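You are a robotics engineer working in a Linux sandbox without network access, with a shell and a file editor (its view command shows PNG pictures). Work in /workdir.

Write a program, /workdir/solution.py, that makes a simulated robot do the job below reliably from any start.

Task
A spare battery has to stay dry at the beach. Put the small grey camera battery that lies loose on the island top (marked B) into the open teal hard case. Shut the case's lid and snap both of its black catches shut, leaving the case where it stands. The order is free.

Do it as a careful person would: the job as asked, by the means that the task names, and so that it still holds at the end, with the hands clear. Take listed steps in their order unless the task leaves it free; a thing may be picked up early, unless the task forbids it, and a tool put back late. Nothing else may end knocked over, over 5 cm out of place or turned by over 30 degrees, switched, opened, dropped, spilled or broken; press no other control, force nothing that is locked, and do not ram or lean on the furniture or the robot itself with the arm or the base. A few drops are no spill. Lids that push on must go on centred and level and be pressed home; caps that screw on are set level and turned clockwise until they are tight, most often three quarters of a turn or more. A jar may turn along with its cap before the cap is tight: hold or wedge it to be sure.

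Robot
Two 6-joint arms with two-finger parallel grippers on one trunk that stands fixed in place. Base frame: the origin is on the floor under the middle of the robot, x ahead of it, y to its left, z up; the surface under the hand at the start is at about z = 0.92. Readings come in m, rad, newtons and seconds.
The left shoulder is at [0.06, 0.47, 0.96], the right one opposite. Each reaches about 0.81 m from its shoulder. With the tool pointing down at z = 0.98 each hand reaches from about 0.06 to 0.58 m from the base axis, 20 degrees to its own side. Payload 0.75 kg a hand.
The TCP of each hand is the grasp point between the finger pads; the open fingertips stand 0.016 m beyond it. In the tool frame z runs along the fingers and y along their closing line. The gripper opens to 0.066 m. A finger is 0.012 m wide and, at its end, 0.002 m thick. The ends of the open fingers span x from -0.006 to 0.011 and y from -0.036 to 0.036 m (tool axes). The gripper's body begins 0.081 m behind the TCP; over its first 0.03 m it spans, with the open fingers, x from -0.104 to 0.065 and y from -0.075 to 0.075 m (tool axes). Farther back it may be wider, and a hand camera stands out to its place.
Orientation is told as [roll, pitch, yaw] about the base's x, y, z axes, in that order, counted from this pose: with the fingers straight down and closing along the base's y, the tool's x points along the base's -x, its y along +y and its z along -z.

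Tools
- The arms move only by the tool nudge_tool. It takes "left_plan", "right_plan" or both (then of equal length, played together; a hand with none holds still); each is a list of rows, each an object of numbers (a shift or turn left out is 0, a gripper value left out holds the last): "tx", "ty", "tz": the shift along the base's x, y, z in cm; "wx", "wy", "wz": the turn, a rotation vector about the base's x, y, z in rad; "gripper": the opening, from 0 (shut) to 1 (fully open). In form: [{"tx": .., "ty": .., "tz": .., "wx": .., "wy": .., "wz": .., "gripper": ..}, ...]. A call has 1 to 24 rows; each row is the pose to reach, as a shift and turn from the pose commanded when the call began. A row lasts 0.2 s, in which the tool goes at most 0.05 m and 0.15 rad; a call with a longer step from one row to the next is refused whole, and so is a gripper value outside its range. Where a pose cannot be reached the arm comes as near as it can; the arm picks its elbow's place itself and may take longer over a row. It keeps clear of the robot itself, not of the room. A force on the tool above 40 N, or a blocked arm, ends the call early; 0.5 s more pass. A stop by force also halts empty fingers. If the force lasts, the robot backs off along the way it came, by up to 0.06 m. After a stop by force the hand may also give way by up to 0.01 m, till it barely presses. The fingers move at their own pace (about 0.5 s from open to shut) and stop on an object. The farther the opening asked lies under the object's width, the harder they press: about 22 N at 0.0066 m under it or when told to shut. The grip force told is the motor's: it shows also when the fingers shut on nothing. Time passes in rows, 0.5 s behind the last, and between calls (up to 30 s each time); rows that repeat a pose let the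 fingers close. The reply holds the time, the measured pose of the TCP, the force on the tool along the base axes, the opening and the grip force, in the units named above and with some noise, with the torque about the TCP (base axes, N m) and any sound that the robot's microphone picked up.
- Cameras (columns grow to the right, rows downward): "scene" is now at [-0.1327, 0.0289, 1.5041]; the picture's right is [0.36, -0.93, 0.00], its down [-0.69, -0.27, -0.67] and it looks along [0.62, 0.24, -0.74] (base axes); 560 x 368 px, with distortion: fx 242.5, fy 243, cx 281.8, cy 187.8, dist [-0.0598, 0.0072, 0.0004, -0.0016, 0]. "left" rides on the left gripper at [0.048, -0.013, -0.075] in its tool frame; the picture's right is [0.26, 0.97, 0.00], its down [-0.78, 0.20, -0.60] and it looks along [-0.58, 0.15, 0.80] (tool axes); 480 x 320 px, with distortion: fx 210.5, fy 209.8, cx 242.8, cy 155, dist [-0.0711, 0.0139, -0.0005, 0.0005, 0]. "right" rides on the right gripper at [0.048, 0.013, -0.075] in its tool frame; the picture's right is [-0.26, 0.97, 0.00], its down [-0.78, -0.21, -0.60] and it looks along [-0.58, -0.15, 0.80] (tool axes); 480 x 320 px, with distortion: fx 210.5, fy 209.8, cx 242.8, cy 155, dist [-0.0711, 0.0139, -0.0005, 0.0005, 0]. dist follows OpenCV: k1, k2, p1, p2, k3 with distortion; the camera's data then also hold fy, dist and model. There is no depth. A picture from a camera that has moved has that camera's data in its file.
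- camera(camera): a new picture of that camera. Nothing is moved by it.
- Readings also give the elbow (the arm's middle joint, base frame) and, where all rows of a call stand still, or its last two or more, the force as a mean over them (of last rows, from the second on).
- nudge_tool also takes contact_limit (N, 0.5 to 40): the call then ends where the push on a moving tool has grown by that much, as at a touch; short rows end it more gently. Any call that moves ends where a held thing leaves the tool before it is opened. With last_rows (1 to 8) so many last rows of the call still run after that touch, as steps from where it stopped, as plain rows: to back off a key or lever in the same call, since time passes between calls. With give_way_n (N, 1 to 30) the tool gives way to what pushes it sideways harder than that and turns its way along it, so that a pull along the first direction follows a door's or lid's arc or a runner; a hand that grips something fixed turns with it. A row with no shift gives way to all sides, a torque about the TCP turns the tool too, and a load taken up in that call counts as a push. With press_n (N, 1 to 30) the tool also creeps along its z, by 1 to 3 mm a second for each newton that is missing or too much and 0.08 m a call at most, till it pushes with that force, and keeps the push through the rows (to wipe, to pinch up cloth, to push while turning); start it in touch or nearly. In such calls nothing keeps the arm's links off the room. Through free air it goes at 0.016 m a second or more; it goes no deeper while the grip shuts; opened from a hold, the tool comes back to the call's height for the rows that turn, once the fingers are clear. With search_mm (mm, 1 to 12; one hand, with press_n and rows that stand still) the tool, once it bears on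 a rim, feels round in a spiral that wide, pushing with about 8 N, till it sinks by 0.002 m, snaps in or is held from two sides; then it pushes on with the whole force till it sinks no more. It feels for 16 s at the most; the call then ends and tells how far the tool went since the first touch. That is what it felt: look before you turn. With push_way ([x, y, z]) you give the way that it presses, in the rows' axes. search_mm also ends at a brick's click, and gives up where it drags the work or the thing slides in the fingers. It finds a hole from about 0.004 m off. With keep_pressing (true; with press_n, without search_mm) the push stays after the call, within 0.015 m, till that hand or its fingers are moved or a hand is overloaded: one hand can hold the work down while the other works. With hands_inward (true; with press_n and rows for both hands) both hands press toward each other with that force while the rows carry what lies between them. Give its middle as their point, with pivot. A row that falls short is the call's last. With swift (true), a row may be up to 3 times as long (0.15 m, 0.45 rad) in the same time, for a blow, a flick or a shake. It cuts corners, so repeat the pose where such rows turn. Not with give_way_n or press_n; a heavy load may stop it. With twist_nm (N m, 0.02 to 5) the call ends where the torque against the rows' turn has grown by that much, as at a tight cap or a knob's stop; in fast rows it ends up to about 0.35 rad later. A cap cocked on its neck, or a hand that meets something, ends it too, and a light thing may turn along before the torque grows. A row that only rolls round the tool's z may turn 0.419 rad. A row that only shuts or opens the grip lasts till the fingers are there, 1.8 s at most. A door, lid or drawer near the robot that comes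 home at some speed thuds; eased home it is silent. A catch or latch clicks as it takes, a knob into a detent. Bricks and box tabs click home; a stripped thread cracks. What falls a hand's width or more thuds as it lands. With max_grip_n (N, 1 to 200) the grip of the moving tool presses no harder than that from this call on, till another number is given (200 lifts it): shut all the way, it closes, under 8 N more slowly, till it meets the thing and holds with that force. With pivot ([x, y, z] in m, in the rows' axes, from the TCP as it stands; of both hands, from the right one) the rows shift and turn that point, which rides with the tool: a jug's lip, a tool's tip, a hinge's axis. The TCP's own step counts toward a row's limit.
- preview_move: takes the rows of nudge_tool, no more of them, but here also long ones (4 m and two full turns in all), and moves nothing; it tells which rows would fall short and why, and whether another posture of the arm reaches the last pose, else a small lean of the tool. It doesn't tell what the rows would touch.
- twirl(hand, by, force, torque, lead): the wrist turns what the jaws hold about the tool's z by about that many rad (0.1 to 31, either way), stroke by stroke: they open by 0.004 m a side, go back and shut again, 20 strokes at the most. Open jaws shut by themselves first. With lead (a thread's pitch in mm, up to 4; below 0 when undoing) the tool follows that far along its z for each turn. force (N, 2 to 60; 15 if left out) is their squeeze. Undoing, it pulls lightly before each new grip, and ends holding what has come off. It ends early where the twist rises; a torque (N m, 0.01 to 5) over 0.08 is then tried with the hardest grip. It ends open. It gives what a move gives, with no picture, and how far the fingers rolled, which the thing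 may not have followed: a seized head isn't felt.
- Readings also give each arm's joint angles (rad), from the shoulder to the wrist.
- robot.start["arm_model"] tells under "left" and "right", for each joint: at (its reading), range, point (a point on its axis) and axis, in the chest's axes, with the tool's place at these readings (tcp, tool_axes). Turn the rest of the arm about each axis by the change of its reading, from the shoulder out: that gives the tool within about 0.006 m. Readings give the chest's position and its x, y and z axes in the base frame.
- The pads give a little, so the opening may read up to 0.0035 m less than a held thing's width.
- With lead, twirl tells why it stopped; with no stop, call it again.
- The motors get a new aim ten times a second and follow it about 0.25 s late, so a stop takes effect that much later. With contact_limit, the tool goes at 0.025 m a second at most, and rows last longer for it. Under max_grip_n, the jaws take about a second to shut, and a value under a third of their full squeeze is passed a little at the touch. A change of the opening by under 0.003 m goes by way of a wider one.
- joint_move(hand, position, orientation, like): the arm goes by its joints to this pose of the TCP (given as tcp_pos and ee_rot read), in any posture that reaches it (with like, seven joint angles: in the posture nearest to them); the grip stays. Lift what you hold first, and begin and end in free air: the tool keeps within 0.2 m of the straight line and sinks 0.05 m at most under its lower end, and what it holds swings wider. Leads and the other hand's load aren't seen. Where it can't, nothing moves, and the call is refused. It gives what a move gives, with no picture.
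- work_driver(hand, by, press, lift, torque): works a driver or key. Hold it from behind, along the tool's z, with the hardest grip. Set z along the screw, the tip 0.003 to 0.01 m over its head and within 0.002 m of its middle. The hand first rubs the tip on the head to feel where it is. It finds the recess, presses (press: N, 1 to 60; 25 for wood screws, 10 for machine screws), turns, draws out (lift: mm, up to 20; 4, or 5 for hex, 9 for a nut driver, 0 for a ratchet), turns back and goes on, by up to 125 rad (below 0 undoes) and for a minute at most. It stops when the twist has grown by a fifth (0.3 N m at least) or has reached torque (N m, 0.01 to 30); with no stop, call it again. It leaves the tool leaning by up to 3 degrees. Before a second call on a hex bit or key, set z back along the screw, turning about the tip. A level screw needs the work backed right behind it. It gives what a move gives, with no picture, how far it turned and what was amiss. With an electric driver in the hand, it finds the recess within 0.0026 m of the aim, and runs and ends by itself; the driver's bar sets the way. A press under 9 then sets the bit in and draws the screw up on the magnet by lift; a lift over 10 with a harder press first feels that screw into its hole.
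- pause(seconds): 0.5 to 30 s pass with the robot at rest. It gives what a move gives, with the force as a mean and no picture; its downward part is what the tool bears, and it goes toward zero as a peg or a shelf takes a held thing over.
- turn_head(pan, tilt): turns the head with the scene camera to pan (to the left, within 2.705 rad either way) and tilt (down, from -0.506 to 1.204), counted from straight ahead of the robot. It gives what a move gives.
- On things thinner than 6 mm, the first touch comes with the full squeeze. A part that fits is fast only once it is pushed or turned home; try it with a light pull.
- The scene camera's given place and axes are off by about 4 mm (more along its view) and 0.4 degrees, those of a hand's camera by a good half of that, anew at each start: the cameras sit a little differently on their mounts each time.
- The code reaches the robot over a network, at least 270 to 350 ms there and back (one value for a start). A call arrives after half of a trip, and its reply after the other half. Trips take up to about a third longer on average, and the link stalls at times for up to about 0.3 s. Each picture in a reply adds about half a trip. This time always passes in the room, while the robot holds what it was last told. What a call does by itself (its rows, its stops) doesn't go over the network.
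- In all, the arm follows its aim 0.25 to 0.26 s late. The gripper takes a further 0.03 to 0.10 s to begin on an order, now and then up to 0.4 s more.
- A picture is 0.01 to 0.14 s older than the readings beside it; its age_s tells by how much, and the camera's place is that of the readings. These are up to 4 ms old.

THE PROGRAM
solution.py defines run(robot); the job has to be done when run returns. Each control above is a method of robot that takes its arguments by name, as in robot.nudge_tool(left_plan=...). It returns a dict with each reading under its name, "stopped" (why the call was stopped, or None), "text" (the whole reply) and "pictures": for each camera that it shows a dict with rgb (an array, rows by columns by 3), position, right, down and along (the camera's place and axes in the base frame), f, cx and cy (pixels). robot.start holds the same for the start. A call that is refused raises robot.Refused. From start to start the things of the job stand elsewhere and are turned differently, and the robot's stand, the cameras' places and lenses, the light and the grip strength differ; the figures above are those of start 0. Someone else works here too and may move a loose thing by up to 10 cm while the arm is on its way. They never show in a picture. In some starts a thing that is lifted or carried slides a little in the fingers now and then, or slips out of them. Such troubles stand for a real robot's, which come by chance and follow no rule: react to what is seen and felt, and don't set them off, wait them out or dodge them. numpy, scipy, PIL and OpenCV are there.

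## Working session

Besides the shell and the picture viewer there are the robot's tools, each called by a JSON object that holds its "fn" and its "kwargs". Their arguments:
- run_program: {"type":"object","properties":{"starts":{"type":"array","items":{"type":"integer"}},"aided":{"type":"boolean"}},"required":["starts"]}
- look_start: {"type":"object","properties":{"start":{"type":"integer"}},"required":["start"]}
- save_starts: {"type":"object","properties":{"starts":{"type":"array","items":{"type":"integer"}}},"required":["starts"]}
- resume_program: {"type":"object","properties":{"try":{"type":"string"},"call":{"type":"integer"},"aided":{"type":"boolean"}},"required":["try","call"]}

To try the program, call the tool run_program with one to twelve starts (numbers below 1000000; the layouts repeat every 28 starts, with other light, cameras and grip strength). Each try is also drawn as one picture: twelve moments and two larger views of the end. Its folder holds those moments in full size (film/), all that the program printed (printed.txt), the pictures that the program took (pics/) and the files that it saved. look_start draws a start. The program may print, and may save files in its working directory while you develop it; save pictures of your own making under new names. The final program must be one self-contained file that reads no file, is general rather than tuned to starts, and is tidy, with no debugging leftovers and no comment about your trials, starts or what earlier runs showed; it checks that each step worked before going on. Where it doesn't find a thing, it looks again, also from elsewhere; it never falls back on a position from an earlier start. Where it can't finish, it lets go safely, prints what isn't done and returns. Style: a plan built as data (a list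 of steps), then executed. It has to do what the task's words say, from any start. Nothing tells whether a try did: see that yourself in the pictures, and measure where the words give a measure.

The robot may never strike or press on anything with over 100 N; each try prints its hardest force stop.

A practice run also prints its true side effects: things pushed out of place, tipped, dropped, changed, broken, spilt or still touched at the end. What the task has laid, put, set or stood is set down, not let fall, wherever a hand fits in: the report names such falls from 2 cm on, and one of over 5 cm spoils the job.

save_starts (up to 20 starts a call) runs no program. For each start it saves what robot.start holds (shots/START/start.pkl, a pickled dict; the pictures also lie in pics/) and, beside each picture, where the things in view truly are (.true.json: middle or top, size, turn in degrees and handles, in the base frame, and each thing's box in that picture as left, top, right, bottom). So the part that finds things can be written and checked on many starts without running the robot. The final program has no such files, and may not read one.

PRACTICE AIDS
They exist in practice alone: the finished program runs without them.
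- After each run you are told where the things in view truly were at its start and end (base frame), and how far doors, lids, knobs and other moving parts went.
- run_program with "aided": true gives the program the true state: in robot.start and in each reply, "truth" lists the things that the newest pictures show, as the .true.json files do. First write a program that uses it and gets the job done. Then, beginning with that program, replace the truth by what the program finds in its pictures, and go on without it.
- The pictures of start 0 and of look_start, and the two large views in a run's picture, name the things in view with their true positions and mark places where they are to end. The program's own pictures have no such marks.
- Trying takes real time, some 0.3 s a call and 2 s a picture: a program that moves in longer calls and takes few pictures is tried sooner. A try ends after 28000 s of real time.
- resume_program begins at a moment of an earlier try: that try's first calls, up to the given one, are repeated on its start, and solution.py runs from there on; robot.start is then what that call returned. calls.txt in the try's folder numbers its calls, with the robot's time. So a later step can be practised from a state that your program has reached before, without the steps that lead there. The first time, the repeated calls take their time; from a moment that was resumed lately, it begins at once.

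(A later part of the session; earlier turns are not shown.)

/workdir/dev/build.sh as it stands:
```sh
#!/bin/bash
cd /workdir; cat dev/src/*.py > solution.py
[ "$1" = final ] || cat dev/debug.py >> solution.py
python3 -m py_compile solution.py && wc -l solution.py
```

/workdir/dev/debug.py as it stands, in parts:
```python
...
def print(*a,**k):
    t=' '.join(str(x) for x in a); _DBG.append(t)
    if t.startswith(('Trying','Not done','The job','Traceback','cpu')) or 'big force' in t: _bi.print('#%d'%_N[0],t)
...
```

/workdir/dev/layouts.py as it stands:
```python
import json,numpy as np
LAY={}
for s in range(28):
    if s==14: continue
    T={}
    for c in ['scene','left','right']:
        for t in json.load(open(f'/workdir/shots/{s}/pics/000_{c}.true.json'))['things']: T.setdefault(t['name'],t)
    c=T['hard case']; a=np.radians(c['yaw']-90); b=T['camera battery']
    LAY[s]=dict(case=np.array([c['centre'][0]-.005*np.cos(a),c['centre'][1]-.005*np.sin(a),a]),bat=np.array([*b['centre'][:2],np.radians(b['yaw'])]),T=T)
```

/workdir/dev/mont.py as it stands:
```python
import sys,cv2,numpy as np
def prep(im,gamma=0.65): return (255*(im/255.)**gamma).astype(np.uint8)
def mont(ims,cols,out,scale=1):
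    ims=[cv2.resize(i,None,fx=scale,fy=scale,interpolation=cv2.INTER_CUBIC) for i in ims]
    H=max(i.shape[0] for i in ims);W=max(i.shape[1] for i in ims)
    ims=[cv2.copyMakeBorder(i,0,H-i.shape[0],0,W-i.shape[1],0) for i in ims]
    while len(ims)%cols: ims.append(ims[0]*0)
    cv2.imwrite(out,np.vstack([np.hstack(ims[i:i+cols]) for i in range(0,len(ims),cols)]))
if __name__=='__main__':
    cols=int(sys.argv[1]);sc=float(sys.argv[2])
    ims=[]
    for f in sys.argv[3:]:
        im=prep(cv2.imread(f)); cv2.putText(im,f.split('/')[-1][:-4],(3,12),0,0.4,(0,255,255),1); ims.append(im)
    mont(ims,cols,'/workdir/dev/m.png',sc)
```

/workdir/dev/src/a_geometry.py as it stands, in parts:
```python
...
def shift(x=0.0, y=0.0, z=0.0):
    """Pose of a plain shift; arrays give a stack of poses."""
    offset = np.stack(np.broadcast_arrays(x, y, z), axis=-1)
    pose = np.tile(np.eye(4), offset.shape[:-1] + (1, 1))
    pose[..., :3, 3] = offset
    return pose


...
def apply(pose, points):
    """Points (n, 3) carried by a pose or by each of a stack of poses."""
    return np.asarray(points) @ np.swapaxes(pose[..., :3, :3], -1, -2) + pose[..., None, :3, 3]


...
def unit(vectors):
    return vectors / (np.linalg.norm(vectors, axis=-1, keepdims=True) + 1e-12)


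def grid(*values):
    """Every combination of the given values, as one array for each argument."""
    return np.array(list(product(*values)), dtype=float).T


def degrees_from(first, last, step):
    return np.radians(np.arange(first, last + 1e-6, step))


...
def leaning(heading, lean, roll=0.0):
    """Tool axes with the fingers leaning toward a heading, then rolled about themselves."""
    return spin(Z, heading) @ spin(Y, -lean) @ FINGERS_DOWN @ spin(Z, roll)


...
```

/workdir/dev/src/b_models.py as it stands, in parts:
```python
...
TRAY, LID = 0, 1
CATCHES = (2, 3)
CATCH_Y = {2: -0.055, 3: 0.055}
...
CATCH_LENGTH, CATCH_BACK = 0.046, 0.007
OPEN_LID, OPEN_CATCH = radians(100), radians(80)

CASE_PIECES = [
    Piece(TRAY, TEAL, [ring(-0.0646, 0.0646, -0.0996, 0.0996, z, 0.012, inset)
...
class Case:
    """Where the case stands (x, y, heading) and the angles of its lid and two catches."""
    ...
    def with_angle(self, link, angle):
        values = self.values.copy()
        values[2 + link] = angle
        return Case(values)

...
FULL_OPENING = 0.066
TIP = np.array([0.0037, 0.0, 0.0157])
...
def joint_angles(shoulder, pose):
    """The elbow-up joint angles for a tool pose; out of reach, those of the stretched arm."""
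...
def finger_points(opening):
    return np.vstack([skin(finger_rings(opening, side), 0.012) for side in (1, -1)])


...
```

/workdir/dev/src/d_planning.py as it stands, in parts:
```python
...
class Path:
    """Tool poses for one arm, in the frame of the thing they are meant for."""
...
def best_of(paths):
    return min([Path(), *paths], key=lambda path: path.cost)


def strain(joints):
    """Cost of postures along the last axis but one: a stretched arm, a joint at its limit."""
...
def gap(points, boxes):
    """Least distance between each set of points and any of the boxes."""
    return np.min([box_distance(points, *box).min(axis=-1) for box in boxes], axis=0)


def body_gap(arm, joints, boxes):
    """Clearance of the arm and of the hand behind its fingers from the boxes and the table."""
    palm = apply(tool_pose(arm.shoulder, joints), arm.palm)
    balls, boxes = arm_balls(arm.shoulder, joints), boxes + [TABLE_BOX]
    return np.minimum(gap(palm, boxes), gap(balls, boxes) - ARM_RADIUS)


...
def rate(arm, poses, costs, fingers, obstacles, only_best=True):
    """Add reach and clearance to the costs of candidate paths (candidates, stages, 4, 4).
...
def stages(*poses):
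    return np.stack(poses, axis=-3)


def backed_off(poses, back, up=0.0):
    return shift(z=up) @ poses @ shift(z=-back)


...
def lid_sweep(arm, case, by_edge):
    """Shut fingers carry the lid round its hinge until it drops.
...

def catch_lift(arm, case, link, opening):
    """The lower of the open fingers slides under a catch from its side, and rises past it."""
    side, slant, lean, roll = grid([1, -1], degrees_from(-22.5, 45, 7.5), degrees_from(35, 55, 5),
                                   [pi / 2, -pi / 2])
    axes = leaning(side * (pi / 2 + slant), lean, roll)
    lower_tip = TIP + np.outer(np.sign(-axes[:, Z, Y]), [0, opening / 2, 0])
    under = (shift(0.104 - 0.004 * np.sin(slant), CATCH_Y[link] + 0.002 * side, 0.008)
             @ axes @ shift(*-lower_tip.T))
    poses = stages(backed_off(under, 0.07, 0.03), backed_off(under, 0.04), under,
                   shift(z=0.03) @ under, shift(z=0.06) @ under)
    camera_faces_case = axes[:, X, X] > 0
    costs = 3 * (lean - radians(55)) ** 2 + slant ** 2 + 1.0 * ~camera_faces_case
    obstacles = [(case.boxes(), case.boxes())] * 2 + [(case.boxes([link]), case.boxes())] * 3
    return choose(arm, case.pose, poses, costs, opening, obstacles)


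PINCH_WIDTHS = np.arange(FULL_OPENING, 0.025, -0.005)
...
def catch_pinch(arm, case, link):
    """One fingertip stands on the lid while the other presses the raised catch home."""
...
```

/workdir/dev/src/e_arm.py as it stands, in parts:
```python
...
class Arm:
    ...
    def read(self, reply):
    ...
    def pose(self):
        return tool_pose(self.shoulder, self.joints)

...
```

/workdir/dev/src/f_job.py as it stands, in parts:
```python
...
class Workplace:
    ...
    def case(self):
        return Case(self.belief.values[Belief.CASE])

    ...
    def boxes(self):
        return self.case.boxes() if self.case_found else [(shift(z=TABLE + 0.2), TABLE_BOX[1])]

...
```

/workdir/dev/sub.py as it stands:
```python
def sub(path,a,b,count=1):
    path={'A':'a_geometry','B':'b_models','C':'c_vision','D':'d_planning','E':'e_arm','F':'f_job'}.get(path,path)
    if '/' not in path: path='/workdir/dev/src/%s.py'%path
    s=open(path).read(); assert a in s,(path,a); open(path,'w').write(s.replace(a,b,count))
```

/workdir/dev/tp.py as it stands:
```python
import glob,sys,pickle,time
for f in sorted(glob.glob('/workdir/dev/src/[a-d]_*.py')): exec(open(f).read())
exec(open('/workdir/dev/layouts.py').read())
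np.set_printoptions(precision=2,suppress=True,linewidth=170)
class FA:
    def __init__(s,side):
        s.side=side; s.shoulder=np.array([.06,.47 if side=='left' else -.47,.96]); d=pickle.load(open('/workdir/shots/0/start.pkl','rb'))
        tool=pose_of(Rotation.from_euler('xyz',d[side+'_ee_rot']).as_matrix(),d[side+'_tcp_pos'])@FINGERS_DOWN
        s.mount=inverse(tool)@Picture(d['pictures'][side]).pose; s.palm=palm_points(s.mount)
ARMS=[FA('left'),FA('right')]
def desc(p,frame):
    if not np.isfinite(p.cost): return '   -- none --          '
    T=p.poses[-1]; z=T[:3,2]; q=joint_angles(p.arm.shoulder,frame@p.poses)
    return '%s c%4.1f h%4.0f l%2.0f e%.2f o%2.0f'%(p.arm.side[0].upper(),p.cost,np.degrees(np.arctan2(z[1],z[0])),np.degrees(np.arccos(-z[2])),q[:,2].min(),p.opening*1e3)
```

View /workdir/dev/m.png

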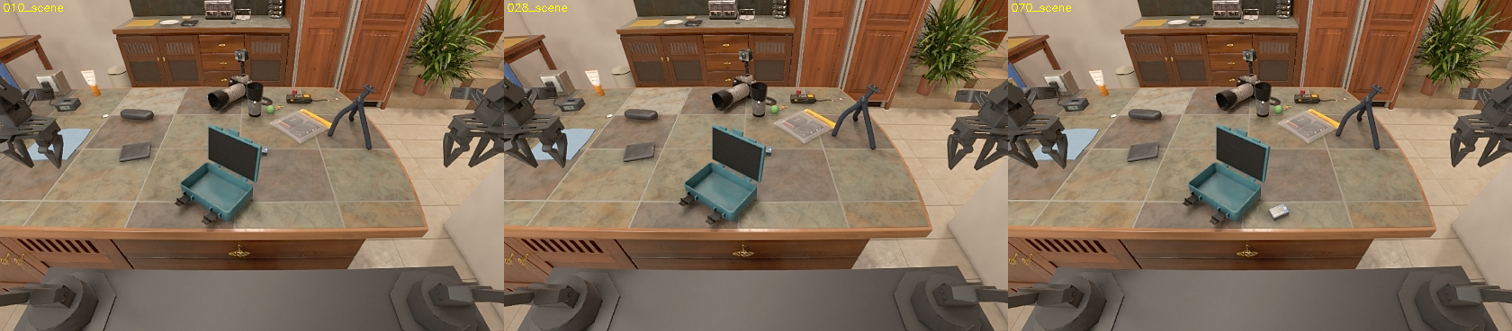

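```bash
cd /workdir && cat > /tmp/lf.py <<'E'
exec(open('/workdir/dev/tp.py').read())
for a in ARMS: a.tried=[]
def lift(arm,case,link,opening,slants,leans,tilts,rise):
    side, slant, lean, roll, tilt = grid([1, -1], np.radians(slants), np.radians(leans), [pi / 2, -pi / 2], np.radians(tilts))
    axes = leaning(side * (pi / 2 + slant), lean, roll+side*tilt)
    lower_tip = TIP + np.outer(np.sign(-axes[:, Z, Y]), [0, opening / 2, 0])
    under = (shift(0.104 - 0.004 * np.sin(slant), CATCH_Y[link] + 0.002 * side, 0.008) @ axes @ shift(*-lower_tip.T))
    poses = stages(backed_off(under, 0.07, 0.03), backed_off(under, 0.04), under, shift(z=rise/2) @ under, shift(z=rise) @ under)
    cf = axes[:, X, X] > 0
    costs = 3 * (lean - radians(55)) ** 2 + slant ** 2 + 1.0 * ~cf+4*tilt**2
    obstacles = [(case.boxes(), case.boxes())] * 2 + [(case.boxes([link]), case.boxes())] * 3
    t=rate(arm,case.pose@poses,costs,finger_points(opening),obstacles); i=t.argmin()
    q=joint_angles(arm.shoulder,case.pose@poses[i])
    return t[i],'%s side%2d sl%3.0f le%2.0f ti%3.0f cf%d o%2.0f e%.2f'%(arm.side[0],side[i],*np.degrees([slant[i],lean[i],tilt[i]]),cf[i],opening*1e3,q[:,2].min())
A=np.arange
V={'old':(A(-22.5,46,7.5),A(35,56,5),[0],.06),'lean':(A(-22.5,46,7.5),A(35,66,5),[0],.06),'tilt':(A(-22.5,46,7.5),A(35,61,5),[0,-15,15,-30,30],.06)}
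for s,link in ((0,2),(12,2),(17,3),(3,2)):
    L=LAY[s]
    for name,v in V.items():
        out=[]
        for d in (0,.015,.03,.045):
            sh=ARMS[0 if s in(0,17) else 1].shoulder[:2]; u=unit(L['case'][:2]-sh)
            c=Case(np.r_[L['case']+np.r_[d*u,0],0,0,0]).with_angle(link,OPEN_CATCH)
            out.append(min(lift(a,c,link,o,*v) for a in ARMS for o in (.045,FULL_OPENING)))
        print(s,name.ljust(4),' '.join('%4.1f'%o[0] for o in out),'|',out[0][1],'|',out[2][1],flush=True)
E
timeout 570 python3 /tmp/lf.py | cut -c1-150
```

```text
0 old   5.3  inf  inf  inf | l side-1 sl  7 le55 ti  0 cf0 o45 e0.63 | l side 1 sl-22 le35 ti  0 cf0 o45 e0.20
0 lean  3.8  5.9  inf  inf | l side-1 sl  7 le60 ti  0 cf0 o66 e0.70 | l side 1 sl-22 le35 ti  0 cf0 o45 e0.20
0 tilt  3.8  7.0  inf  inf | l side-1 sl  7 le60 ti  0 cf0 o66 e0.70 | l side 1 sl-22 le35 ti  0 cf0 o45 e0.20
12 old   5.3  inf  inf  inf | r side 1 sl-15 le55 ti  0 cf0 o66 e0.66 | l side 1 sl-22 le35 ti  0 cf0 o45 e0.20
12 lean  4.1  4.1  4.2  4.2 | l side-1 sl  7 le65 ti  0 cf0 o66 e0.82 | l side-1 sl  7 le65 ti  0 cf0 o66 e0.81
12 tilt  4.2  4.3  4.3  4.5 | l side-1 sl  7 le60 ti  0 cf0 o66 e0.66 | l side-1 sl  7 le60 ti  0 cf0 o66 e0.65
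17 old   2.7  4.6  6.3  inf | l side 1 sl 15 le45 ti  0 cf1 o45 e0.78 | l side 1 sl  7 le50 ti  0 cf1 o66 e0.67
17 lean  2.7  4.6  6.3  inf | l side 1 sl 15 le45 ti  0 cf1 o45 e0.78 | l side 1 sl  7 le50 ti  0 cf1 o66 e0.67
17 tilt  2.7  2.9  4.2  inf | l side 1 sl 15 le45 ti  0 cf1 o45 e0.78 | l side 1 sl 15 le60 ti 15 cf1 o66 e0.68
3 old   2.0  2.6  3.9  5.1 | r side 1 sl -7 le55 ti  0 cf0 o66 e0.93 | r side 1 sl-15 le55 ti  0 cf0 o66 e0.84
3 lean  2.0  2.6  3.5  3.9 | r side 1 sl -7 le55 ti  0 cf0 o66 e0.93 | r side 1 sl-15 le60 ti  0 cf0 o66 e0.94
3 tilt  2.0  2.6  3.5  3.9 | r side 1 sl -7 le55 ti  0 cf0 o66 e0.93 | r side 1 sl-15 le60 ti  0 cf0 o66 e0.94
```

```bash
cd /workdir && cat > /tmp/lf.py <<'E'
exec(open('/workdir/dev/tp.py').read())
for a in ARMS: a.tried=[]
def lift(arm,case,link,opening,slants,leans,pivots,rise):
    side, slant, lean, roll, pv = grid([1, -1], np.radians(slants), np.radians(leans), [pi / 2, -pi / 2], np.radians(pivots))
    axes = leaning(side * (pi / 2 + slant), lean, roll)
    lower_tip = TIP + np.outer(np.sign(-axes[:, Z, Y]), [0, opening / 2, 0])
    under,mid,top = (shift(0.104 - 0.004 * np.sin(slant), CATCH_Y[link] + 0.002 * side, 0.008+k*rise) @ leaning(side * (pi / 2 + slant), lean+k*pv, roll) @ shift(*-lower_tip.T) for k in (0,.5,1))
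    poses = stages(backed_off(under, 0.07, 0.03), backed_off(under, 0.04), under, mid,top)
    cf = axes[:, X, X] > 0
    costs = 3 * (lean - radians(55)) ** 2 + slant ** 2 + 1.0 * ~cf+4*pv**2
    obstacles = [(case.boxes(), case.boxes())] * 2 + [(case.boxes([link]), case.boxes())] * 3
    t=rate(arm,case.pose@poses,costs,finger_points(opening),obstacles); i=t.argmin()
    q=joint_angles(arm.shoulder,case.pose@poses[i])
    return t[i],'%s side%2d sl%3.0f le%2.0f pv%3.0f cf%d o%2.0f e%s'%(arm.side[0],side[i],*np.degrees([slant[i],lean[i],pv[i]]),cf[i],opening*1e3,q[:,2])
A=np.arange
V={'fine':(A(-25,46,5),A(35,66,5),[0],.06),'piv':(A(-22.5,46,7.5),A(35,66,5),[0,15],.06),'both':(A(-25,46,5),A(35,66,5),[0,15],.06)}
for s,link in ((0,2),(17,3)):
    L=LAY[s]
    for name,v in V.items():
        out=[]
        for d in (0,.01,.02,.03,.04):
            sh=ARMS[0].shoulder[:2]; u=unit(L['case'][:2]-sh)
            c=Case(np.r_[L['case']+np.r_[d*u,0],0,0,0]).with_angle(link,OPEN_CATCH)
            out.append(min(lift(a,c,link,o,*v) for a in ARMS for o in (.045,FULL_OPENING)))
        print(s,name.ljust(4),' '.join('%4.1f'%o[0] for o in out),'|',out[0][1],'|',out[2][1],flush=True)
for s,link in ((0,2),(17,3),(12,2),(3,2)):
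    L=LAY[s]; sh=ARMS[0 if s in (0,17) else 1].shoulder[:2]; u=unit(L['case'][:2]-sh); o=[]
    for d in (0,.01,.02,.03,.04,.06):
        c=Case(np.r_[L['case']+np.r_[d*u,0],0,0,0]).with_angle(link,radians(22)); p=best_of(catch_pinch(a,c,link) for a in ARMS); o.append('%.1f'%p.cost)
    print('pinch',s,o)
for s in (15,25):
    L=LAY[s]; o=[]
    for a in ARMS:
      u=unit(L['case'][:2]-a.shoulder[:2])
      for d in (0,.02,.04):
        c=Case(np.r_[L['case']+np.r_[d*u,0],OPEN_LID,OPEN_CATCH,OPEN_CATCH]); o.append('%.1f'%best_of(lid_sweep(a,c,b) for b in (0,1)).cost)
    print('lid',s,o)
E
timeout 570 python3 /tmp/lf.py | cut -c1-190
```

```text
0 fine  3.9  4.4  5.5  inf  inf | l side-1 sl  5 le65 pv  0 cf0 o66 e[1.09 1.09 0.99 0.94 0.87] | l side-1 sl  5 le65 pv  0 cf0 o66 e[0.94 0.93 0.81 0.74 0.65]
0 piv   3.0  3.6  4.9  6.6  inf | l side-1 sl  7 le60 pv 15 cf0 o66 e[0.92 0.95 0.86 0.91 0.95] | l side-1 sl  7 le60 pv 15 cf0 o66 e[0.73 0.76 0.62 0.7  0.76]
0 both  3.4  4.1  4.5  5.4  inf | l side-1 sl 10 le60 pv 15 cf0 o66 e[0.83 0.87 0.78 0.84 0.87] | l side-1 sl  5 le65 pv 15 cf0 o66 e[0.94 0.93 0.81 0.86 0.9 ]
17 fine  2.7  3.7  4.4  5.7  inf | l side 1 sl 15 le45 pv  0 cf1 o45 e[0.94 1.01 0.95 0.88 0.78] | l side 1 sl 10 le50 pv  0 cf1 o66 e[0.98 1.01 0.91 0.84 0.73]
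17 piv   2.7  3.8  5.3  6.3  6.7 | l side 1 sl 15 le45 pv  0 cf1 o45 e[0.94 1.01 0.95 0.88 0.78] | l side 1 sl  7 le50 pv  0 cf1 o66 e[1.03 1.06 0.96 0.88 0.79]
17 both  2.7  3.7  4.4  5.3  8.5 | l side 1 sl 15 le45 pv  0 cf1 o45 e[0.94 1.01 0.95 0.88 0.78] | l side 1 sl 10 le50 pv  0 cf1 o66 e[0.98 1.01 0.91 0.84 0.73]
pinch 0 ['3.8', '4.6', '5.3', '5.7', '6.5', 'inf']
pinch 17 ['3.5', '3.8', '4.2', '4.8', '5.5', 'inf']
pinch 12 ['4.5', '5.9', '7.1', '6.9', '6.8', '6.6']
pinch 3 ['2.8', '3.2', '3.2', '3.3', '3.6', '5.4']
lid 15 ['5.6', '8.2', 'inf', '2.3', 'inf', 'inf']
lid 25 ['7.4', 'inf', 'inf', 'inf', 'inf', 'inf']
```

```bash
cd /workdir && cat > /tmp/ld.py <<'E'
exec(open('/workdir/dev/tp.py').read())
for a in ARMS: a.tried=[]
for s in (15,25):
    L=LAY[s]
    for a in ARMS:
      for b in (0,1):
        c=Case(np.r_[L['case'],OPEN_LID,OPEN_CATCH,OPEN_CATCH]); p=lid_sweep(a,c,b)
        if np.isfinite(p.cost):
            q=joint_angles(a.shoulder,c.pose@p.poses); print(s,b,desc(p,c.pose),'x',p.poses[0][:3,0],'y %.3f'%p.poses[2][1,3],'elbow',q[:,2],'wrist',q[[0,-1],4])
# what binds for by_edge in 25
c=Case(np.r_[LAY[25]['case'],OPEN_LID,OPEN_CATCH,OPEN_CATCH]); a=ARMS[0]
import builtins
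_choose=choose
def choose(arm,frame,poses,costs,opening,obstacles,load=None):
    q=joint_angles(arm.shoulder,frame@poses); fingers=finger_points(opening)
    y, heading, lean, roll = grid([-0.085, 0.085], degrees_from(150, 210, 10), degrees_from(40, 70, 5), [0, pi])
    for i in np.flatnonzero((y<0)&(np.abs(heading-pi)<.01)):
        print('lean %.0f roll %.0f cost %.1f strain %.1f'%(*np.degrees([lean[i],roll[i]]),costs[i],strain(q[i])),'elb %.2f'%q[i,:,2].min(),'body',[int(1e3*body_gap(arm,q[i,k],o[1])) for k,o in enumerate(obstacles)],'fing',[int(1e3*gap(apply(frame@poses[i,k],fingers),o[0])) for k,o in enumerate(obstacles)][:2])
    return Path()
lid_sweep(a,c,1)
E
timeout 570 python3 /tmp/ld.py | cut -c1-190; grep -n "path\|== " runs/017_start25/dbg.txt | head -12
```

```text
15 1 L c 5.6 h-150 l70 e0.80 o 0 x [ 0.3   0.17 -0.94] y 0.081 elbow [1.   0.8  0.92 1.1  1.26 1.42 1.55 1.68] wrist [0.68 0.42]
15 0 R c 2.3 h -60 l80 e0.78 o 0 x [ 0.09 -0.15  0.98] y 0.084 elbow [1.05 0.78 0.78 0.78 0.79 0.81 0.83 0.86] wrist [0.74 0.46]
25 1 L c 7.4 h 150 l70 e0.72 o 0 x [-0.3   0.17  0.94] y -0.082 elbow [0.91 0.72 0.85 1.04 1.22 1.37 1.52 1.64] wrist [0.8  0.58]
lean 40 roll 0 cost 2.5 strain inf elb 0.20 body [119, 93, 17, 32, 42, 53, 59, 60] fing [64, 16]
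lean 40 roll 180 cost 2.5 strain inf elb 0.20 body [119, 92, 19, 37, 45, 51, 57, 59] fing [64, 16]
lean 45 roll 0 cost 2.6 strain inf elb 0.20 body [118, 92, 13, 25, 37, 49, 56, 60] fing [63, 18]
lean 45 roll 180 cost 2.6 strain inf elb 0.20 body [118, 90, 19, 37, 43, 49, 54, 60] fing [63, 17]
lean 50 roll 0 cost 2.8 strain inf elb 0.20 body [117, 87, 5, 19, 32, 43, 53, 60] fing [61, 18]
lean 50 roll 180 cost 2.8 strain inf elb 0.20 body [117, 85, 23, 31, 41, 46, 52, 58] fing [61, 17]
lean 55 roll 0 cost 2.9 strain inf elb 0.20 body [128, 74, -1, 13, 26, 38, 50, 57] fing [60, 18]
lean 55 roll 180 cost 2.9 strain inf elb 0.29 body [140, 78, 12, 24, 39, 43, 49, 55] fing [60, 17]
lean 60 roll 0 cost 3.1 strain inf elb 0.54 body [125, 68, -6, 7, 20, 33, 45, 54] fing [58, 18]
lean 60 roll 180 cost 3.1 strain inf elb 0.65 body [137, 76, 0, 18, 32, 41, 46, 52] fing [58, 16]
lean 65 roll 0 cost 3.3 strain inf elb 0.75 body [121, 66, -6, 2, 14, 27, 39, 51] fing [56, 17]
lean 65 roll 180 cost 3.3 strain inf elb 0.82 body [134, 74, -6, 11, 26, 39, 44, 50] fing [56, 16]
lean 70 roll 0 cost 3.5 strain inf elb 0.89 body [117, 63, -7, 0, 8, 22, 34, 46] fing [54, 17]
lean 70 roll 180 cost 3.5 strain inf elb 0.94 body [124, 72, -3, 3, 19, 34, 41, 47] fing [54, 15]
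1:== #0 get_ready
5:== #8 move_battery
8:  path left cost 0.0 heading 90 lean 40 open 0.066
19:  path left cost 1.4 heading 180 lean 25 open 0.066
34:== #37 shut_lid
35:  path left cost 8.2 heading 150 lean 65 open 0.000
44:== #50 raise_catch
45:  path left cost 0.1 heading 90 lean 50 open 0.066
56:== #69 snap_catch
57:  path left cost 0.1 heading 180 lean 16 open 0.066
67:== #88 raise_catch
68:  path left cost 1.2 heading -120 lean 50 open 0.045
```

```bash
cd /workdir && cat > /tmp/ed.py <<'E'
import sys; sys.path.insert(0,'/workdir/dev')
from sub import sub
s=open('/workdir/dev/src/d_planning.py').read()
a=s.index('def catch_lift'); b=s.index('    camera_faces_case = ')
s=s[:a]+'''def catch_lift(arm, case, link, opening):
    """The lower of the open fingers slides under a catch from its side, and rises past it.

    To keep a stretched arm's wrist low, the hand may lean over further as it rises.
    """
    side, slant, lean, roll, further = grid(
        [1, -1], degrees_from(-25, 45, 5), degrees_from(35, 65, 5), [pi / 2, -pi / 2], [0, 0.25])
    heading = side * (pi / 2 + slant)
    axes = leaning(heading, lean, roll)
    lower_tip = TIP + np.outer(np.sign(-axes[:, Z, Y]), [0, opening / 2, 0])
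    under, rising, risen = (
        shift(0.104 - 0.004 * np.sin(slant), CATCH_Y[link] + 0.002 * side, 0.008 + 0.06 * part)
        @ leaning(heading, lean + further * part, roll) @ shift(*-lower_tip.T)
        for part in (0, 0.5, 1))
    poses = stages(backed_off(under, 0.07, 0.03), backed_off(under, 0.04), under, rising, risen)
'''+s[b:]
open('/workdir/dev/src/d_planning.py','w').write(s)
sub('D','costs = 3 * (lean - radians(55)) ** 2 + slant ** 2 + 1.0 * ~camera_faces_case','costs = 3 * (lean - radians(55)) ** 2 + slant ** 2 + 2 * further + 1.0 * ~camera_faces_case')
sub('D','''    obstacles = [(case.boxes(), case.boxes())] * 2 + [
        (tray, tray + [box for lower in np.arange(min(lid, angle), 0, -0.3)
                       for box in case.with_angle(LID, lower).boxes((TRAY,) + CATCHES)[::2]])
        for angle in angles]
''','''    obstacles = [(case.boxes(), case.boxes())] * 2
    for angle in np.minimum(angles, lid):
        swing = np.arange(angle, 0, -0.3) if angle < LID_FALLS else [angle, angle - 0.12]
        lids = [case.with_angle(LID, lower).boxes((TRAY,) + CATCHES)[::2] for lower in swing]
        obstacles.append((tray, sum(lids, tray)))
''')
sub('B','OPEN_LID, OPEN_CATCH = radians(100), radians(80)\n','OPEN_LID, OPEN_CATCH = radians(100), radians(80)\nLID_FALLS = radians(70)  # above this angle, the hinge holds the lid where it is put\n')
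E
python3 /tmp/ed.py; dev/build.sh final;  awk 'length>100 {print FILENAME": "FNR": "length}' dev/src/*.py; cat > /tmp/ld.py <<'E'
exec(open('/workdir/dev/tp.py').read())
for a in ARMS: a.tried=[]
for s,L in LAY.items():
    c=Case(np.r_[L['case'],OPEN_LID,OPEN_CATCH,OPEN_CATCH]); p=best_of(lid_sweep(a,c,b) for a in ARMS for b in (0,1))
    o=[]
    if p.cost>1.25:
      for d in (.02,.03,.04):
        k=Case(np.r_[L['case']+[d,0,0],OPEN_LID,OPEN_CATCH,OPEN_CATCH]); o.append('%.1f'%best_of(lid_sweep(a,k,b) for a in ARMS for b in (0,1)).cost)
      print(s,desc(p,c.pose),o,flush=True)
E
export OMP_NUM_THREADS=1 OPENBLAS_NUM_THREADS=1; (timeout 570 python3 /tmp/ld.py > /tmp/o1 2>&1 &); timeout 570 python3 dev/mg.py catch 12 0 12 17 3 26 24 2>&1 | cut -c1-140; sleep 20; cat /tmp/o1 | cut -c1-120
```

```text
1493 solution.py
 0 lift2  3.6 max  5.1 none 0 | pin2  3.8 max  5.3 none 0 | lift3  1.4 max  1.4 none 0 | pin3  1.7 max  2.3 none 0
 3 lift2  2.1 max  2.5 none 0 | pin2  2.8 max  3.2 none 0 | lift3  0.2 max  0.3 none 0 | pin3  1.3 max  1.8 none 0
12 lift2  3.6 max  4.4 none 0 | pin2  4.5 max  8.5 none 0 | lift3  0.2 max  0.2 none 0 | pin3  1.5 max  1.5 none 0
17 lift2  1.0 max  1.0 none 0 | pin2  0.9 max  1.0 none 0 | lift3  2.7 max  3.3 none 0 | pin3  3.5 max  3.6 none 0
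24 lift2  0.2 max  0.2 none 0 | pin2  0.3 max  0.5 none 0 | lift3  1.6 max  1.8 none 0 | pin3  1.7 max  2.2 none 0
26 lift2  1.6 max  1.9 none 0 | pin2  2.1 max  3.0 none 0 | lift3  1.4 max  1.4 none 0 | pin3  0.9 max  1.1 none 0
7 R c 1.3 h -75 l80 e0.99 o 0 ['1.3', '1.4', '1.6']
10 L c 1.3 h  90 l65 e1.09 o 0 ['1.4', '1.4', '1.4']
13 L c 1.3 h  90 l65 e1.13 o 0 ['1.3', '1.4', '1.4']
15 R c 2.3 h -60 l80 e0.78 o 0 ['4.3', '5.0', '6.3']
25 L c 3.9 h 160 l70 e0.87 o 0 ['5.3', 'inf', 'inf']
```

```bash
cd /workdir && python3 - <<'E'
import re,glob,numpy as np
E=[]
for f in glob.glob('runs/01[5679]*/dbg.txt'):
    for l in open(f):
        m=re.search(r'fit q.*err \[\s*(\S+)\s+(\S+)\s*\]\s+(\S+)',l)
        if m: E.append([float(x) for x in m.groups()])
E=np.array(E); print(len(E),'mean',E.mean(0).round(1),'sd',E.std(0).round(1),'max',np.abs(E).max(0))
E
cp solution.py dev/final_024.py
```

```text
629 mean [2.2 0.9 0.1] sd [3.2 3.7 0.5] max [12.6 11.7  2.1]
```

{"fn": "run_program", "kwargs": {"starts": [5600,5625,5612,5615,8400,8425]}}

```text
start 5600: the program ran to its end; ended at 214 s after 123 calls; force stops 0; side effects: none; picture: runs/024_start5600/film.png
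truly, at the start (base frame, m): camera battery middle [0.345, -0.074, 0.929], turned 77.0 degrees; hard case middle [0.549, 0.234, 0.945], turned 114.0 degrees; hard case lid middle [0.464, 0.197, 1.037], turned to 100.4 degrees (shut 0.0, open 120.0); left case catch middle [0.651, 0.219, 0.948], turned to 80.0 degrees (shut 0.0, open 80.0); right case catch middle [0.607, 0.32, 0.948], turned to 80.0 degrees (shut 0.0, open 80.0); tripod leg middle [0.64, -0.457, 0.95], turned to -0.0 degrees (shut -60.0, open 60.0); tripod leg middle [0.672, -0.442, 0.996], turned to -0.0 degrees (shut -60.0, open 60.0); tripod leg middle [0.705, -0.426, 1.042], turned to -0.0 degrees (shut -60.0, open 60.0); tripod head middle [0.722, -0.434, 1.132], turned to 12.0 degrees (shut -45.0, open 45.0); flexible tripod middle [0.73, -0.422, 1.096], turned -90.0 degrees
truly, at the end (base frame, m): hard case middle [0.549, 0.234, 0.945], turned 114.0 degrees; hard case lid middle [0.545, 0.232, 0.977], turned to -0.0 degrees (shut 0.0, open 120.0); left case catch middle [0.635, 0.212, 0.969], turned to 0.1 degrees (shut 0.0, open 80.0); right case catch middle [0.591, 0.312, 0.969], turned to 0.0 degrees (shut 0.0, open 80.0); wallet middle [0.6, 0.481, 0.929], turned -76.0 degrees; tripod leg middle [0.64, -0.457, 0.95], turned to -0.0 degrees (shut -60.0, open 60.0); tripod leg middle [0.672, -0.442, 0.996], turned to -0.0 degrees (shut -60.0, open 60.0)
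truly, parts that move: hard case lid turns from 0 (shut) to 120 (open) degrees: 100.4 at the start, -0 to 100.4 on the way, -0 at the end; left case catch turns from 0 (shut) to 80 (open) degrees: 80 at the start, 0.1 to 80 on the way, 0.1 at the end; right case catch turns from 0 (shut) to 80 (open) degrees: 80 at the start, 0 to 80 on the way, 0 at the end; tripod leg turns from -60 (shut) to 60 (open) degrees: -0 at the start, -0 to -0 on the way, -0 at the end; tripod leg turns from -60 (shut) to 60 (open) degrees: -0 at the start, -0 to -0 on the way, -0 at the end; tripod leg turns from -60 (shut) to 60 (open) degrees: -0 at the start, -0 to -0 on the way, -0 at the end; tripod head turns from -45 (shut) to 45 (open) degrees: 12 at the start, 12 to 12 on the way, 12 at the end; island top drawer slides from 0 (shut) to 380 (open) mm: 0 at the start, 0 to 0 on the way, 0 at the end
The job is done.

start 5625: the program ran to its end; ended at 219 s after 127 calls; force stops 0; side effects: none; picture: runs/024_start5625/film.png
truly, at the start (base frame, m): camera battery middle [0.449, -0.08, 0.929], turned -136.0 degrees; hard case middle [0.573, 0.157, 0.945], turned -108.0 degrees; hard case lid middle [0.662, 0.128, 1.037], turned to 100.4 degrees (shut 0.0, open 120.0); left case catch middle [0.506, 0.235, 0.948], turned to 80.0 degrees (shut 0.0, open 80.0); right case catch middle [0.473, 0.131, 0.948], turned to 80.0 degrees (shut 0.0, open 80.0); tripod leg middle [0.64, -0.357, 0.95], turned to -0.0 degrees (shut -60.0, open 60.0); tripod leg middle [0.672, -0.342, 0.996], turned to -0.0 degrees (shut -60.0, open 60.0); tripod head middle [0.722, -0.334, 1.132], turned to 12.0 degrees (shut -45.0, open 45.0); tripod leg middle [0.705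, -0.326, 1.042], turned to -0.0 degrees (shut -60.0, open 60.0)
truly, at the end (base frame, m): hard case middle [0.574, 0.155, 0.945], turned -107.0 degrees; hard case lid middle [0.578, 0.154, 0.977], turned to -0.0 degrees (shut 0.0, open 120.0); left case catch middle [0.524, 0.229, 0.969], turned to 0.0 degrees (shut 0.0, open 80.0); right case catch middle [0.491, 0.124, 0.969], turned to 0.0 degrees (shut 0.0, open 80.0); wallet middle [0.6, 0.533, 0.929], turned -76.0 degrees
truly, parts that move: hard case lid turns from 0 (shut) to 120 (open) degrees: 100.4 at the start, -0 to 100.4 on the way, -0 at the end; left case catch turns from 0 (shut) to 80 (open) degrees: 80 at the start, 0 to 80 on the way, 0 at the end; right case catch turns from 0 (shut) to 80 (open) degrees: 80 at the start, 0 to 80 on the way, 0 at the end; tripod leg turns from -60 (shut) to 60 (open) degrees: -0 at the start, -0 to -0 on the way, -0 at the end; tripod leg turns from -60 (shut) to 60 (open) degrees: -0 at the start, -0 to -0 on the way, -0 at the end; tripod head turns from -45 (shut) to 45 (open) degrees: 12 at the start, 12 to 12 on the way, 12 at the end; tripod leg turns from -60 (shut) to 60 (open) degrees: -0 at the start, -0 to -0 on the way, -0 at the end; island top drawer slides from 0 (shut) to 380 (open) mm: 0 at the start, 0 to 0 on the way, 0 at the end
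The job is done.

start 5612: the program ran to its end; ended at 218 s after 122 calls; force stops 0; side effects: none; picture: runs/024_start5612/film.png
truly, at the start (base frame, m): camera battery middle [0.565, -0.343, 0.929], turned 72.0 degrees; hard case middle [0.42, -0.053, 0.945], turned 114.0 degrees; hard case lid middle [0.335, -0.09, 1.037], turned to 100.4 degrees (shut 0.0, open 120.0); left case catch middle [0.522, -0.068, 0.948], turned to 80.0 degrees (shut 0.0, open 80.0); right case catch middle [0.478, 0.033, 0.948], turned to 80.0 degrees (shut 0.0, open 80.0); tripod leg middle [0.69, -0.407, 0.95], turned to -0.0 degrees (shut -60.0, open 60.0)
truly, at the end (base frame, m): hard case middle [0.423, -0.052, 0.945], turned 113.0 degrees; hard case lid middle [0.42, -0.053, 0.977], turned to -0.0 degrees (shut 0.0, open 120.0); left case catch middle [0.509, -0.075, 0.969], turned to 0.1 degrees (shut 0.0, open 80.0); right case catch middle [0.466, 0.026, 0.969], turned to 0.0 degrees (shut 0.0, open 80.0)
truly, parts that move: hard case lid turns from 0 (shut) to 120 (open) degrees: 100.4 at the start, -0 to 100.9 on the way, -0 at the end; left case catch turns from 0 (shut) to 80 (open) degrees: 80 at the start, 0.1 to 80 on the way, 0.1 at the end; right case catch turns from 0 (shut) to 80 (open) degrees: 80 at the start, 0 to 80 on the way, 0 at the end; tripod leg turns from -60 (shut) to 60 (open) degrees: -0 at the start, -0 to -0 on the way, 0 at the end; tripod leg turns from -60 (shut) to 60 (open) degrees: -0 at the start, -0 to -0 on the way, -0 at the end; tripod leg turns from -60 (shut) to 60 (open) degrees: -0 at the start, -0 to -0 on the way, -0 at the end; tripod leg turns from -60 (shut) to 60 (open) degrees: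 -0 at the start, -0 to -0 on the way, -0 at the end; tripod leg turns from -60 (shut) to 60 (open) degrees: -0 at the start, -0 to -0 on the way, -0 at the end
The job is done.

start 5615: the program ran to its end; ended at 269 s after 149 calls; force stops 0; side effects: none; picture: runs/024_start5615/film.png
truly, at the start (base frame, m): camera battery middle [0.52, -0.23, 0.929], turned 145.0 degrees; hard case middle [0.587, 0.166, 0.945], turned -140.0 degrees; hard case lid middle [0.646, 0.095, 1.037], turned to 100.4 degrees (shut 0.0, open 120.0); left case catch middle [0.572, 0.268, 0.948], turned to 80.0 degrees (shut 0.0, open 80.0); right case catch middle [0.488, 0.198, 0.948], turned to 80.0 degrees (shut 0.0, open 80.0); tripod leg middle [0.69, -0.407, 0.95], turned to -0.0 degrees (shut -60.0, open 60.0)
truly, at the end (base frame, m): hard case middle [0.588, 0.166, 0.945], turned -140.0 degrees; hard case lid middle [0.591, 0.163, 0.977], turned to -0.0 degrees (shut 0.0, open 120.0); left case catch middle [0.585, 0.255, 0.969], turned to 0.0 degrees (shut 0.0, open 80.0); right case catch middle [0.501, 0.184, 0.969], turned to 0.0 degrees (shut 0.0, open 80.0)
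truly, parts that move: hard case lid turns from 0 (shut) to 120 (open) degrees: 100.4 at the start, -0 to 100.4 on the way, -0 at the end; left case catch turns from 0 (shut) to 80 (open) degrees: 80 at the start, 0 to 80 on the way, 0 at the end; right case catch turns from 0 (shut) to 80 (open) degrees: 80 at the start, 0 to 80 on the way, 0 at the end; tripod leg turns from -60 (shut) to 60 (open) degrees: -0 at the start, -0 to -0 on the way, 0 at the end; tripod leg turns from -60 (shut) to 60 (open) degrees: -0 at the start, -0 to -0 on the way, -0 at the end; tripod leg turns from -60 (shut) to 60 (open) degrees: 0 at the start, 0 to 0 on the way, 0 at the end; tripod leg turns from -60 (shut) to 60 (open) degrees: -0 at the start, -0 to -0 on the way, -0 at the end; tripod leg turns from -60 (shut) to 60 (open) degrees: -0 at the start, -0 to -0 on the way, -0 at the end
The job is done.

start 8400: the program ran to its end; ended at 339 s after 177 calls; force stops 0; side effects: none; picture: runs/024_start8400/film.png
truly, at the start (base frame, m): camera battery middle [0.345, -0.074, 0.929], turned 77.0 degrees; hard case middle [0.549, 0.234, 0.945], turned 114.0 degrees; hard case lid middle [0.464, 0.197, 1.037], turned to 100.4 degrees (shut 0.0, open 120.0); left case catch middle [0.651, 0.219, 0.948], turned to 80.0 degrees (shut 0.0, open 80.0); right case catch middle [0.607, 0.32, 0.948], turned to 80.0 degrees (shut 0.0, open 80.0); tripod leg middle [0.64, -0.457, 0.95], turned to -0.0 degrees (shut -60.0, open 60.0); tripod leg middle [0.672, -0.442, 0.996], turned to -0.0 degrees (shut -60.0, open 60.0); tripod leg middle [0.705, -0.426, 1.042], turned to -0.0 degrees (shut -60.0, open 60.0); tripod head middle [0.722, -0.434, 1.132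], turned to 12.0 degrees (shut -45.0, open 45.0); flexible tripod middle [0.73, -0.422, 1.096], turned -90.0 degrees; wallet middle [0.6, 0.481, 0.929], turned -76.0 degrees
truly, at the end (base frame, m): hard case middle [0.551, 0.234, 0.945], turned 113.0 degrees; hard case lid middle [0.548, 0.233, 0.977], turned to -0.0 degrees (shut 0.0, open 120.0); left case catch middle [0.637, 0.212, 0.969], turned to 0.0 degrees (shut 0.0, open 80.0); right case catch middle [0.594, 0.313, 0.969], turned to 0.0 degrees (shut 0.0, open 80.0); wallet middle [0.6, 0.481, 0.929], turned -76.0 degrees; tripod leg middle [0.64, -0.457, 0.95], turned to -0.0 degrees (shut -60.0, open 60.0)
truly, parts that move: hard case lid turns from 0 (shut) to 120 (open) degrees: 100.4 at the start, -0 to 100.4 on the way, -0 at the end; left case catch turns from 0 (shut) to 80 (open) degrees: 80 at the start, 0 to 80 on the way, 0 at the end; right case catch turns from 0 (shut) to 80 (open) degrees: 80 at the start, 0 to 80 on the way, 0 at the end; tripod leg turns from -60 (shut) to 60 (open) degrees: -0 at the start, -0 to -0 on the way, -0 at the end; tripod leg turns from -60 (shut) to 60 (open) degrees: -0 at the start, -0 to -0 on the way, -0 at the end; tripod leg turns from -60 (shut) to 60 (open) degrees: -0 at the start, -0 to -0 on the way, -0 at the end; tripod head turns from -45 (shut) to 45 (open) degrees: 12 at the start, 12 to 12 on the way, 12 at the end; island top drawer slides from 0 (shut) to 380 (open) mm: 0 at the start, 0 to 0 on the way, 0 at the end
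Trying to put the battery into the case: there is no clear way for the arm.
Trying to put the battery into the case: the case is not where it was.
The job is done.

start 8425: the program ran to its end; ended at 284 s after 150 calls; force stops 0; side effects: none; picture: runs/024_start8425/film.png
truly, at the start (base frame, m): camera battery middle [0.449, -0.08, 0.929], turned -136.0 degrees; hard case middle [0.573, 0.157, 0.945], turned -108.0 degrees; hard case lid middle [0.662, 0.128, 1.037], turned to 100.4 degrees (shut 0.0, open 120.0); left case catch middle [0.506, 0.235, 0.948], turned to 80.0 degrees (shut 0.0, open 80.0); right case catch middle [0.473, 0.131, 0.948], turned to 80.0 degrees (shut 0.0, open 80.0); tripod leg middle [0.64, -0.357, 0.95], turned to -0.0 degrees (shut -60.0, open 60.0); tripod leg middle [0.672, -0.342, 0.996], turned to -0.0 degrees (shut -60.0, open 60.0); tripod head middle [0.722, -0.334, 1.132], turned to 12.0 degrees (shut -45.0, open 45.0); tripod leg middle [0.705, -0.326, 1.042], turned to -0.0 degrees (shut -60.0, open 60.0)
truly, at the end (base frame, m): hard case middle [0.573, 0.157, 0.945], turned -108.0 degrees; hard case lid middle [0.577, 0.155, 0.977], turned to -0.0 degrees (shut 0.0, open 120.0); left case catch middle [0.523, 0.23, 0.969], turned to 0.0 degrees (shut 0.0, open 80.0); right case catch middle [0.49, 0.126, 0.969], turned to 0.0 degrees (shut 0.0, open 80.0); wallet middle [0.6, 0.533, 0.929], turned -76.0 degrees
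truly, parts that move: hard case lid turns from 0 (shut) to 120 (open) degrees: 100.4 at the start, -0 to 100.4 on the way, -0 at the end; left case catch turns from 0 (shut) to 80 (open) degrees: 80 at the start, 0 to 80 on the way, 0 at the end; right case catch turns from 0 (shut) to 80 (open) degrees: 80 at the start, 0 to 80 on the way, 0 at the end; tripod leg turns from -60 (shut) to 60 (open) degrees: -0 at the start, -0 to -0 on the way, -0 at the end; tripod leg turns from -60 (shut) to 60 (open) degrees: -0 at the start, -0 to -0 on the way, -0 at the end; tripod head turns from -45 (shut) to 45 (open) degrees: 12 at the start, 12 to 12 on the way, 12 at the end; tripod leg turns from -60 (shut) to 60 (open) degrees: -0 at the start, -0 to -0 on the way, -0 at the end; tripod leg turns from -60 (shut) to 60 (open) degrees: 0 at the start, 0 to 0 on the way, 0 at the end
The job is done.
```

```bash
cd /workdir
ls runs/024_start8400/pics/*.png | xargs -n1 basename | tr '\n' ' '; python3 dev/mont.py 4 0.8 $(ls runs/024_start8400/pics/*.png | sed -n 7,18p)
```

```text
000_left.png 000_right.png 000_scene.png 006_left.png 007_right.png 009_scene.png 013_left.png 017_left.png 040_scene.png 044_left.png 048_left.png 060_left.png 078_scene.png 083_left.png 087_left.png 098_left.png 110_left.png 114_scene.png 117_left.png 127_scene.png 130_left.png 133_left.png 145_left.png 148_left.png 152_left.png 166_left.png 168_left.png 173_left.png 185_left.png 187_left.png 191_left.png 206_left.png 
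```

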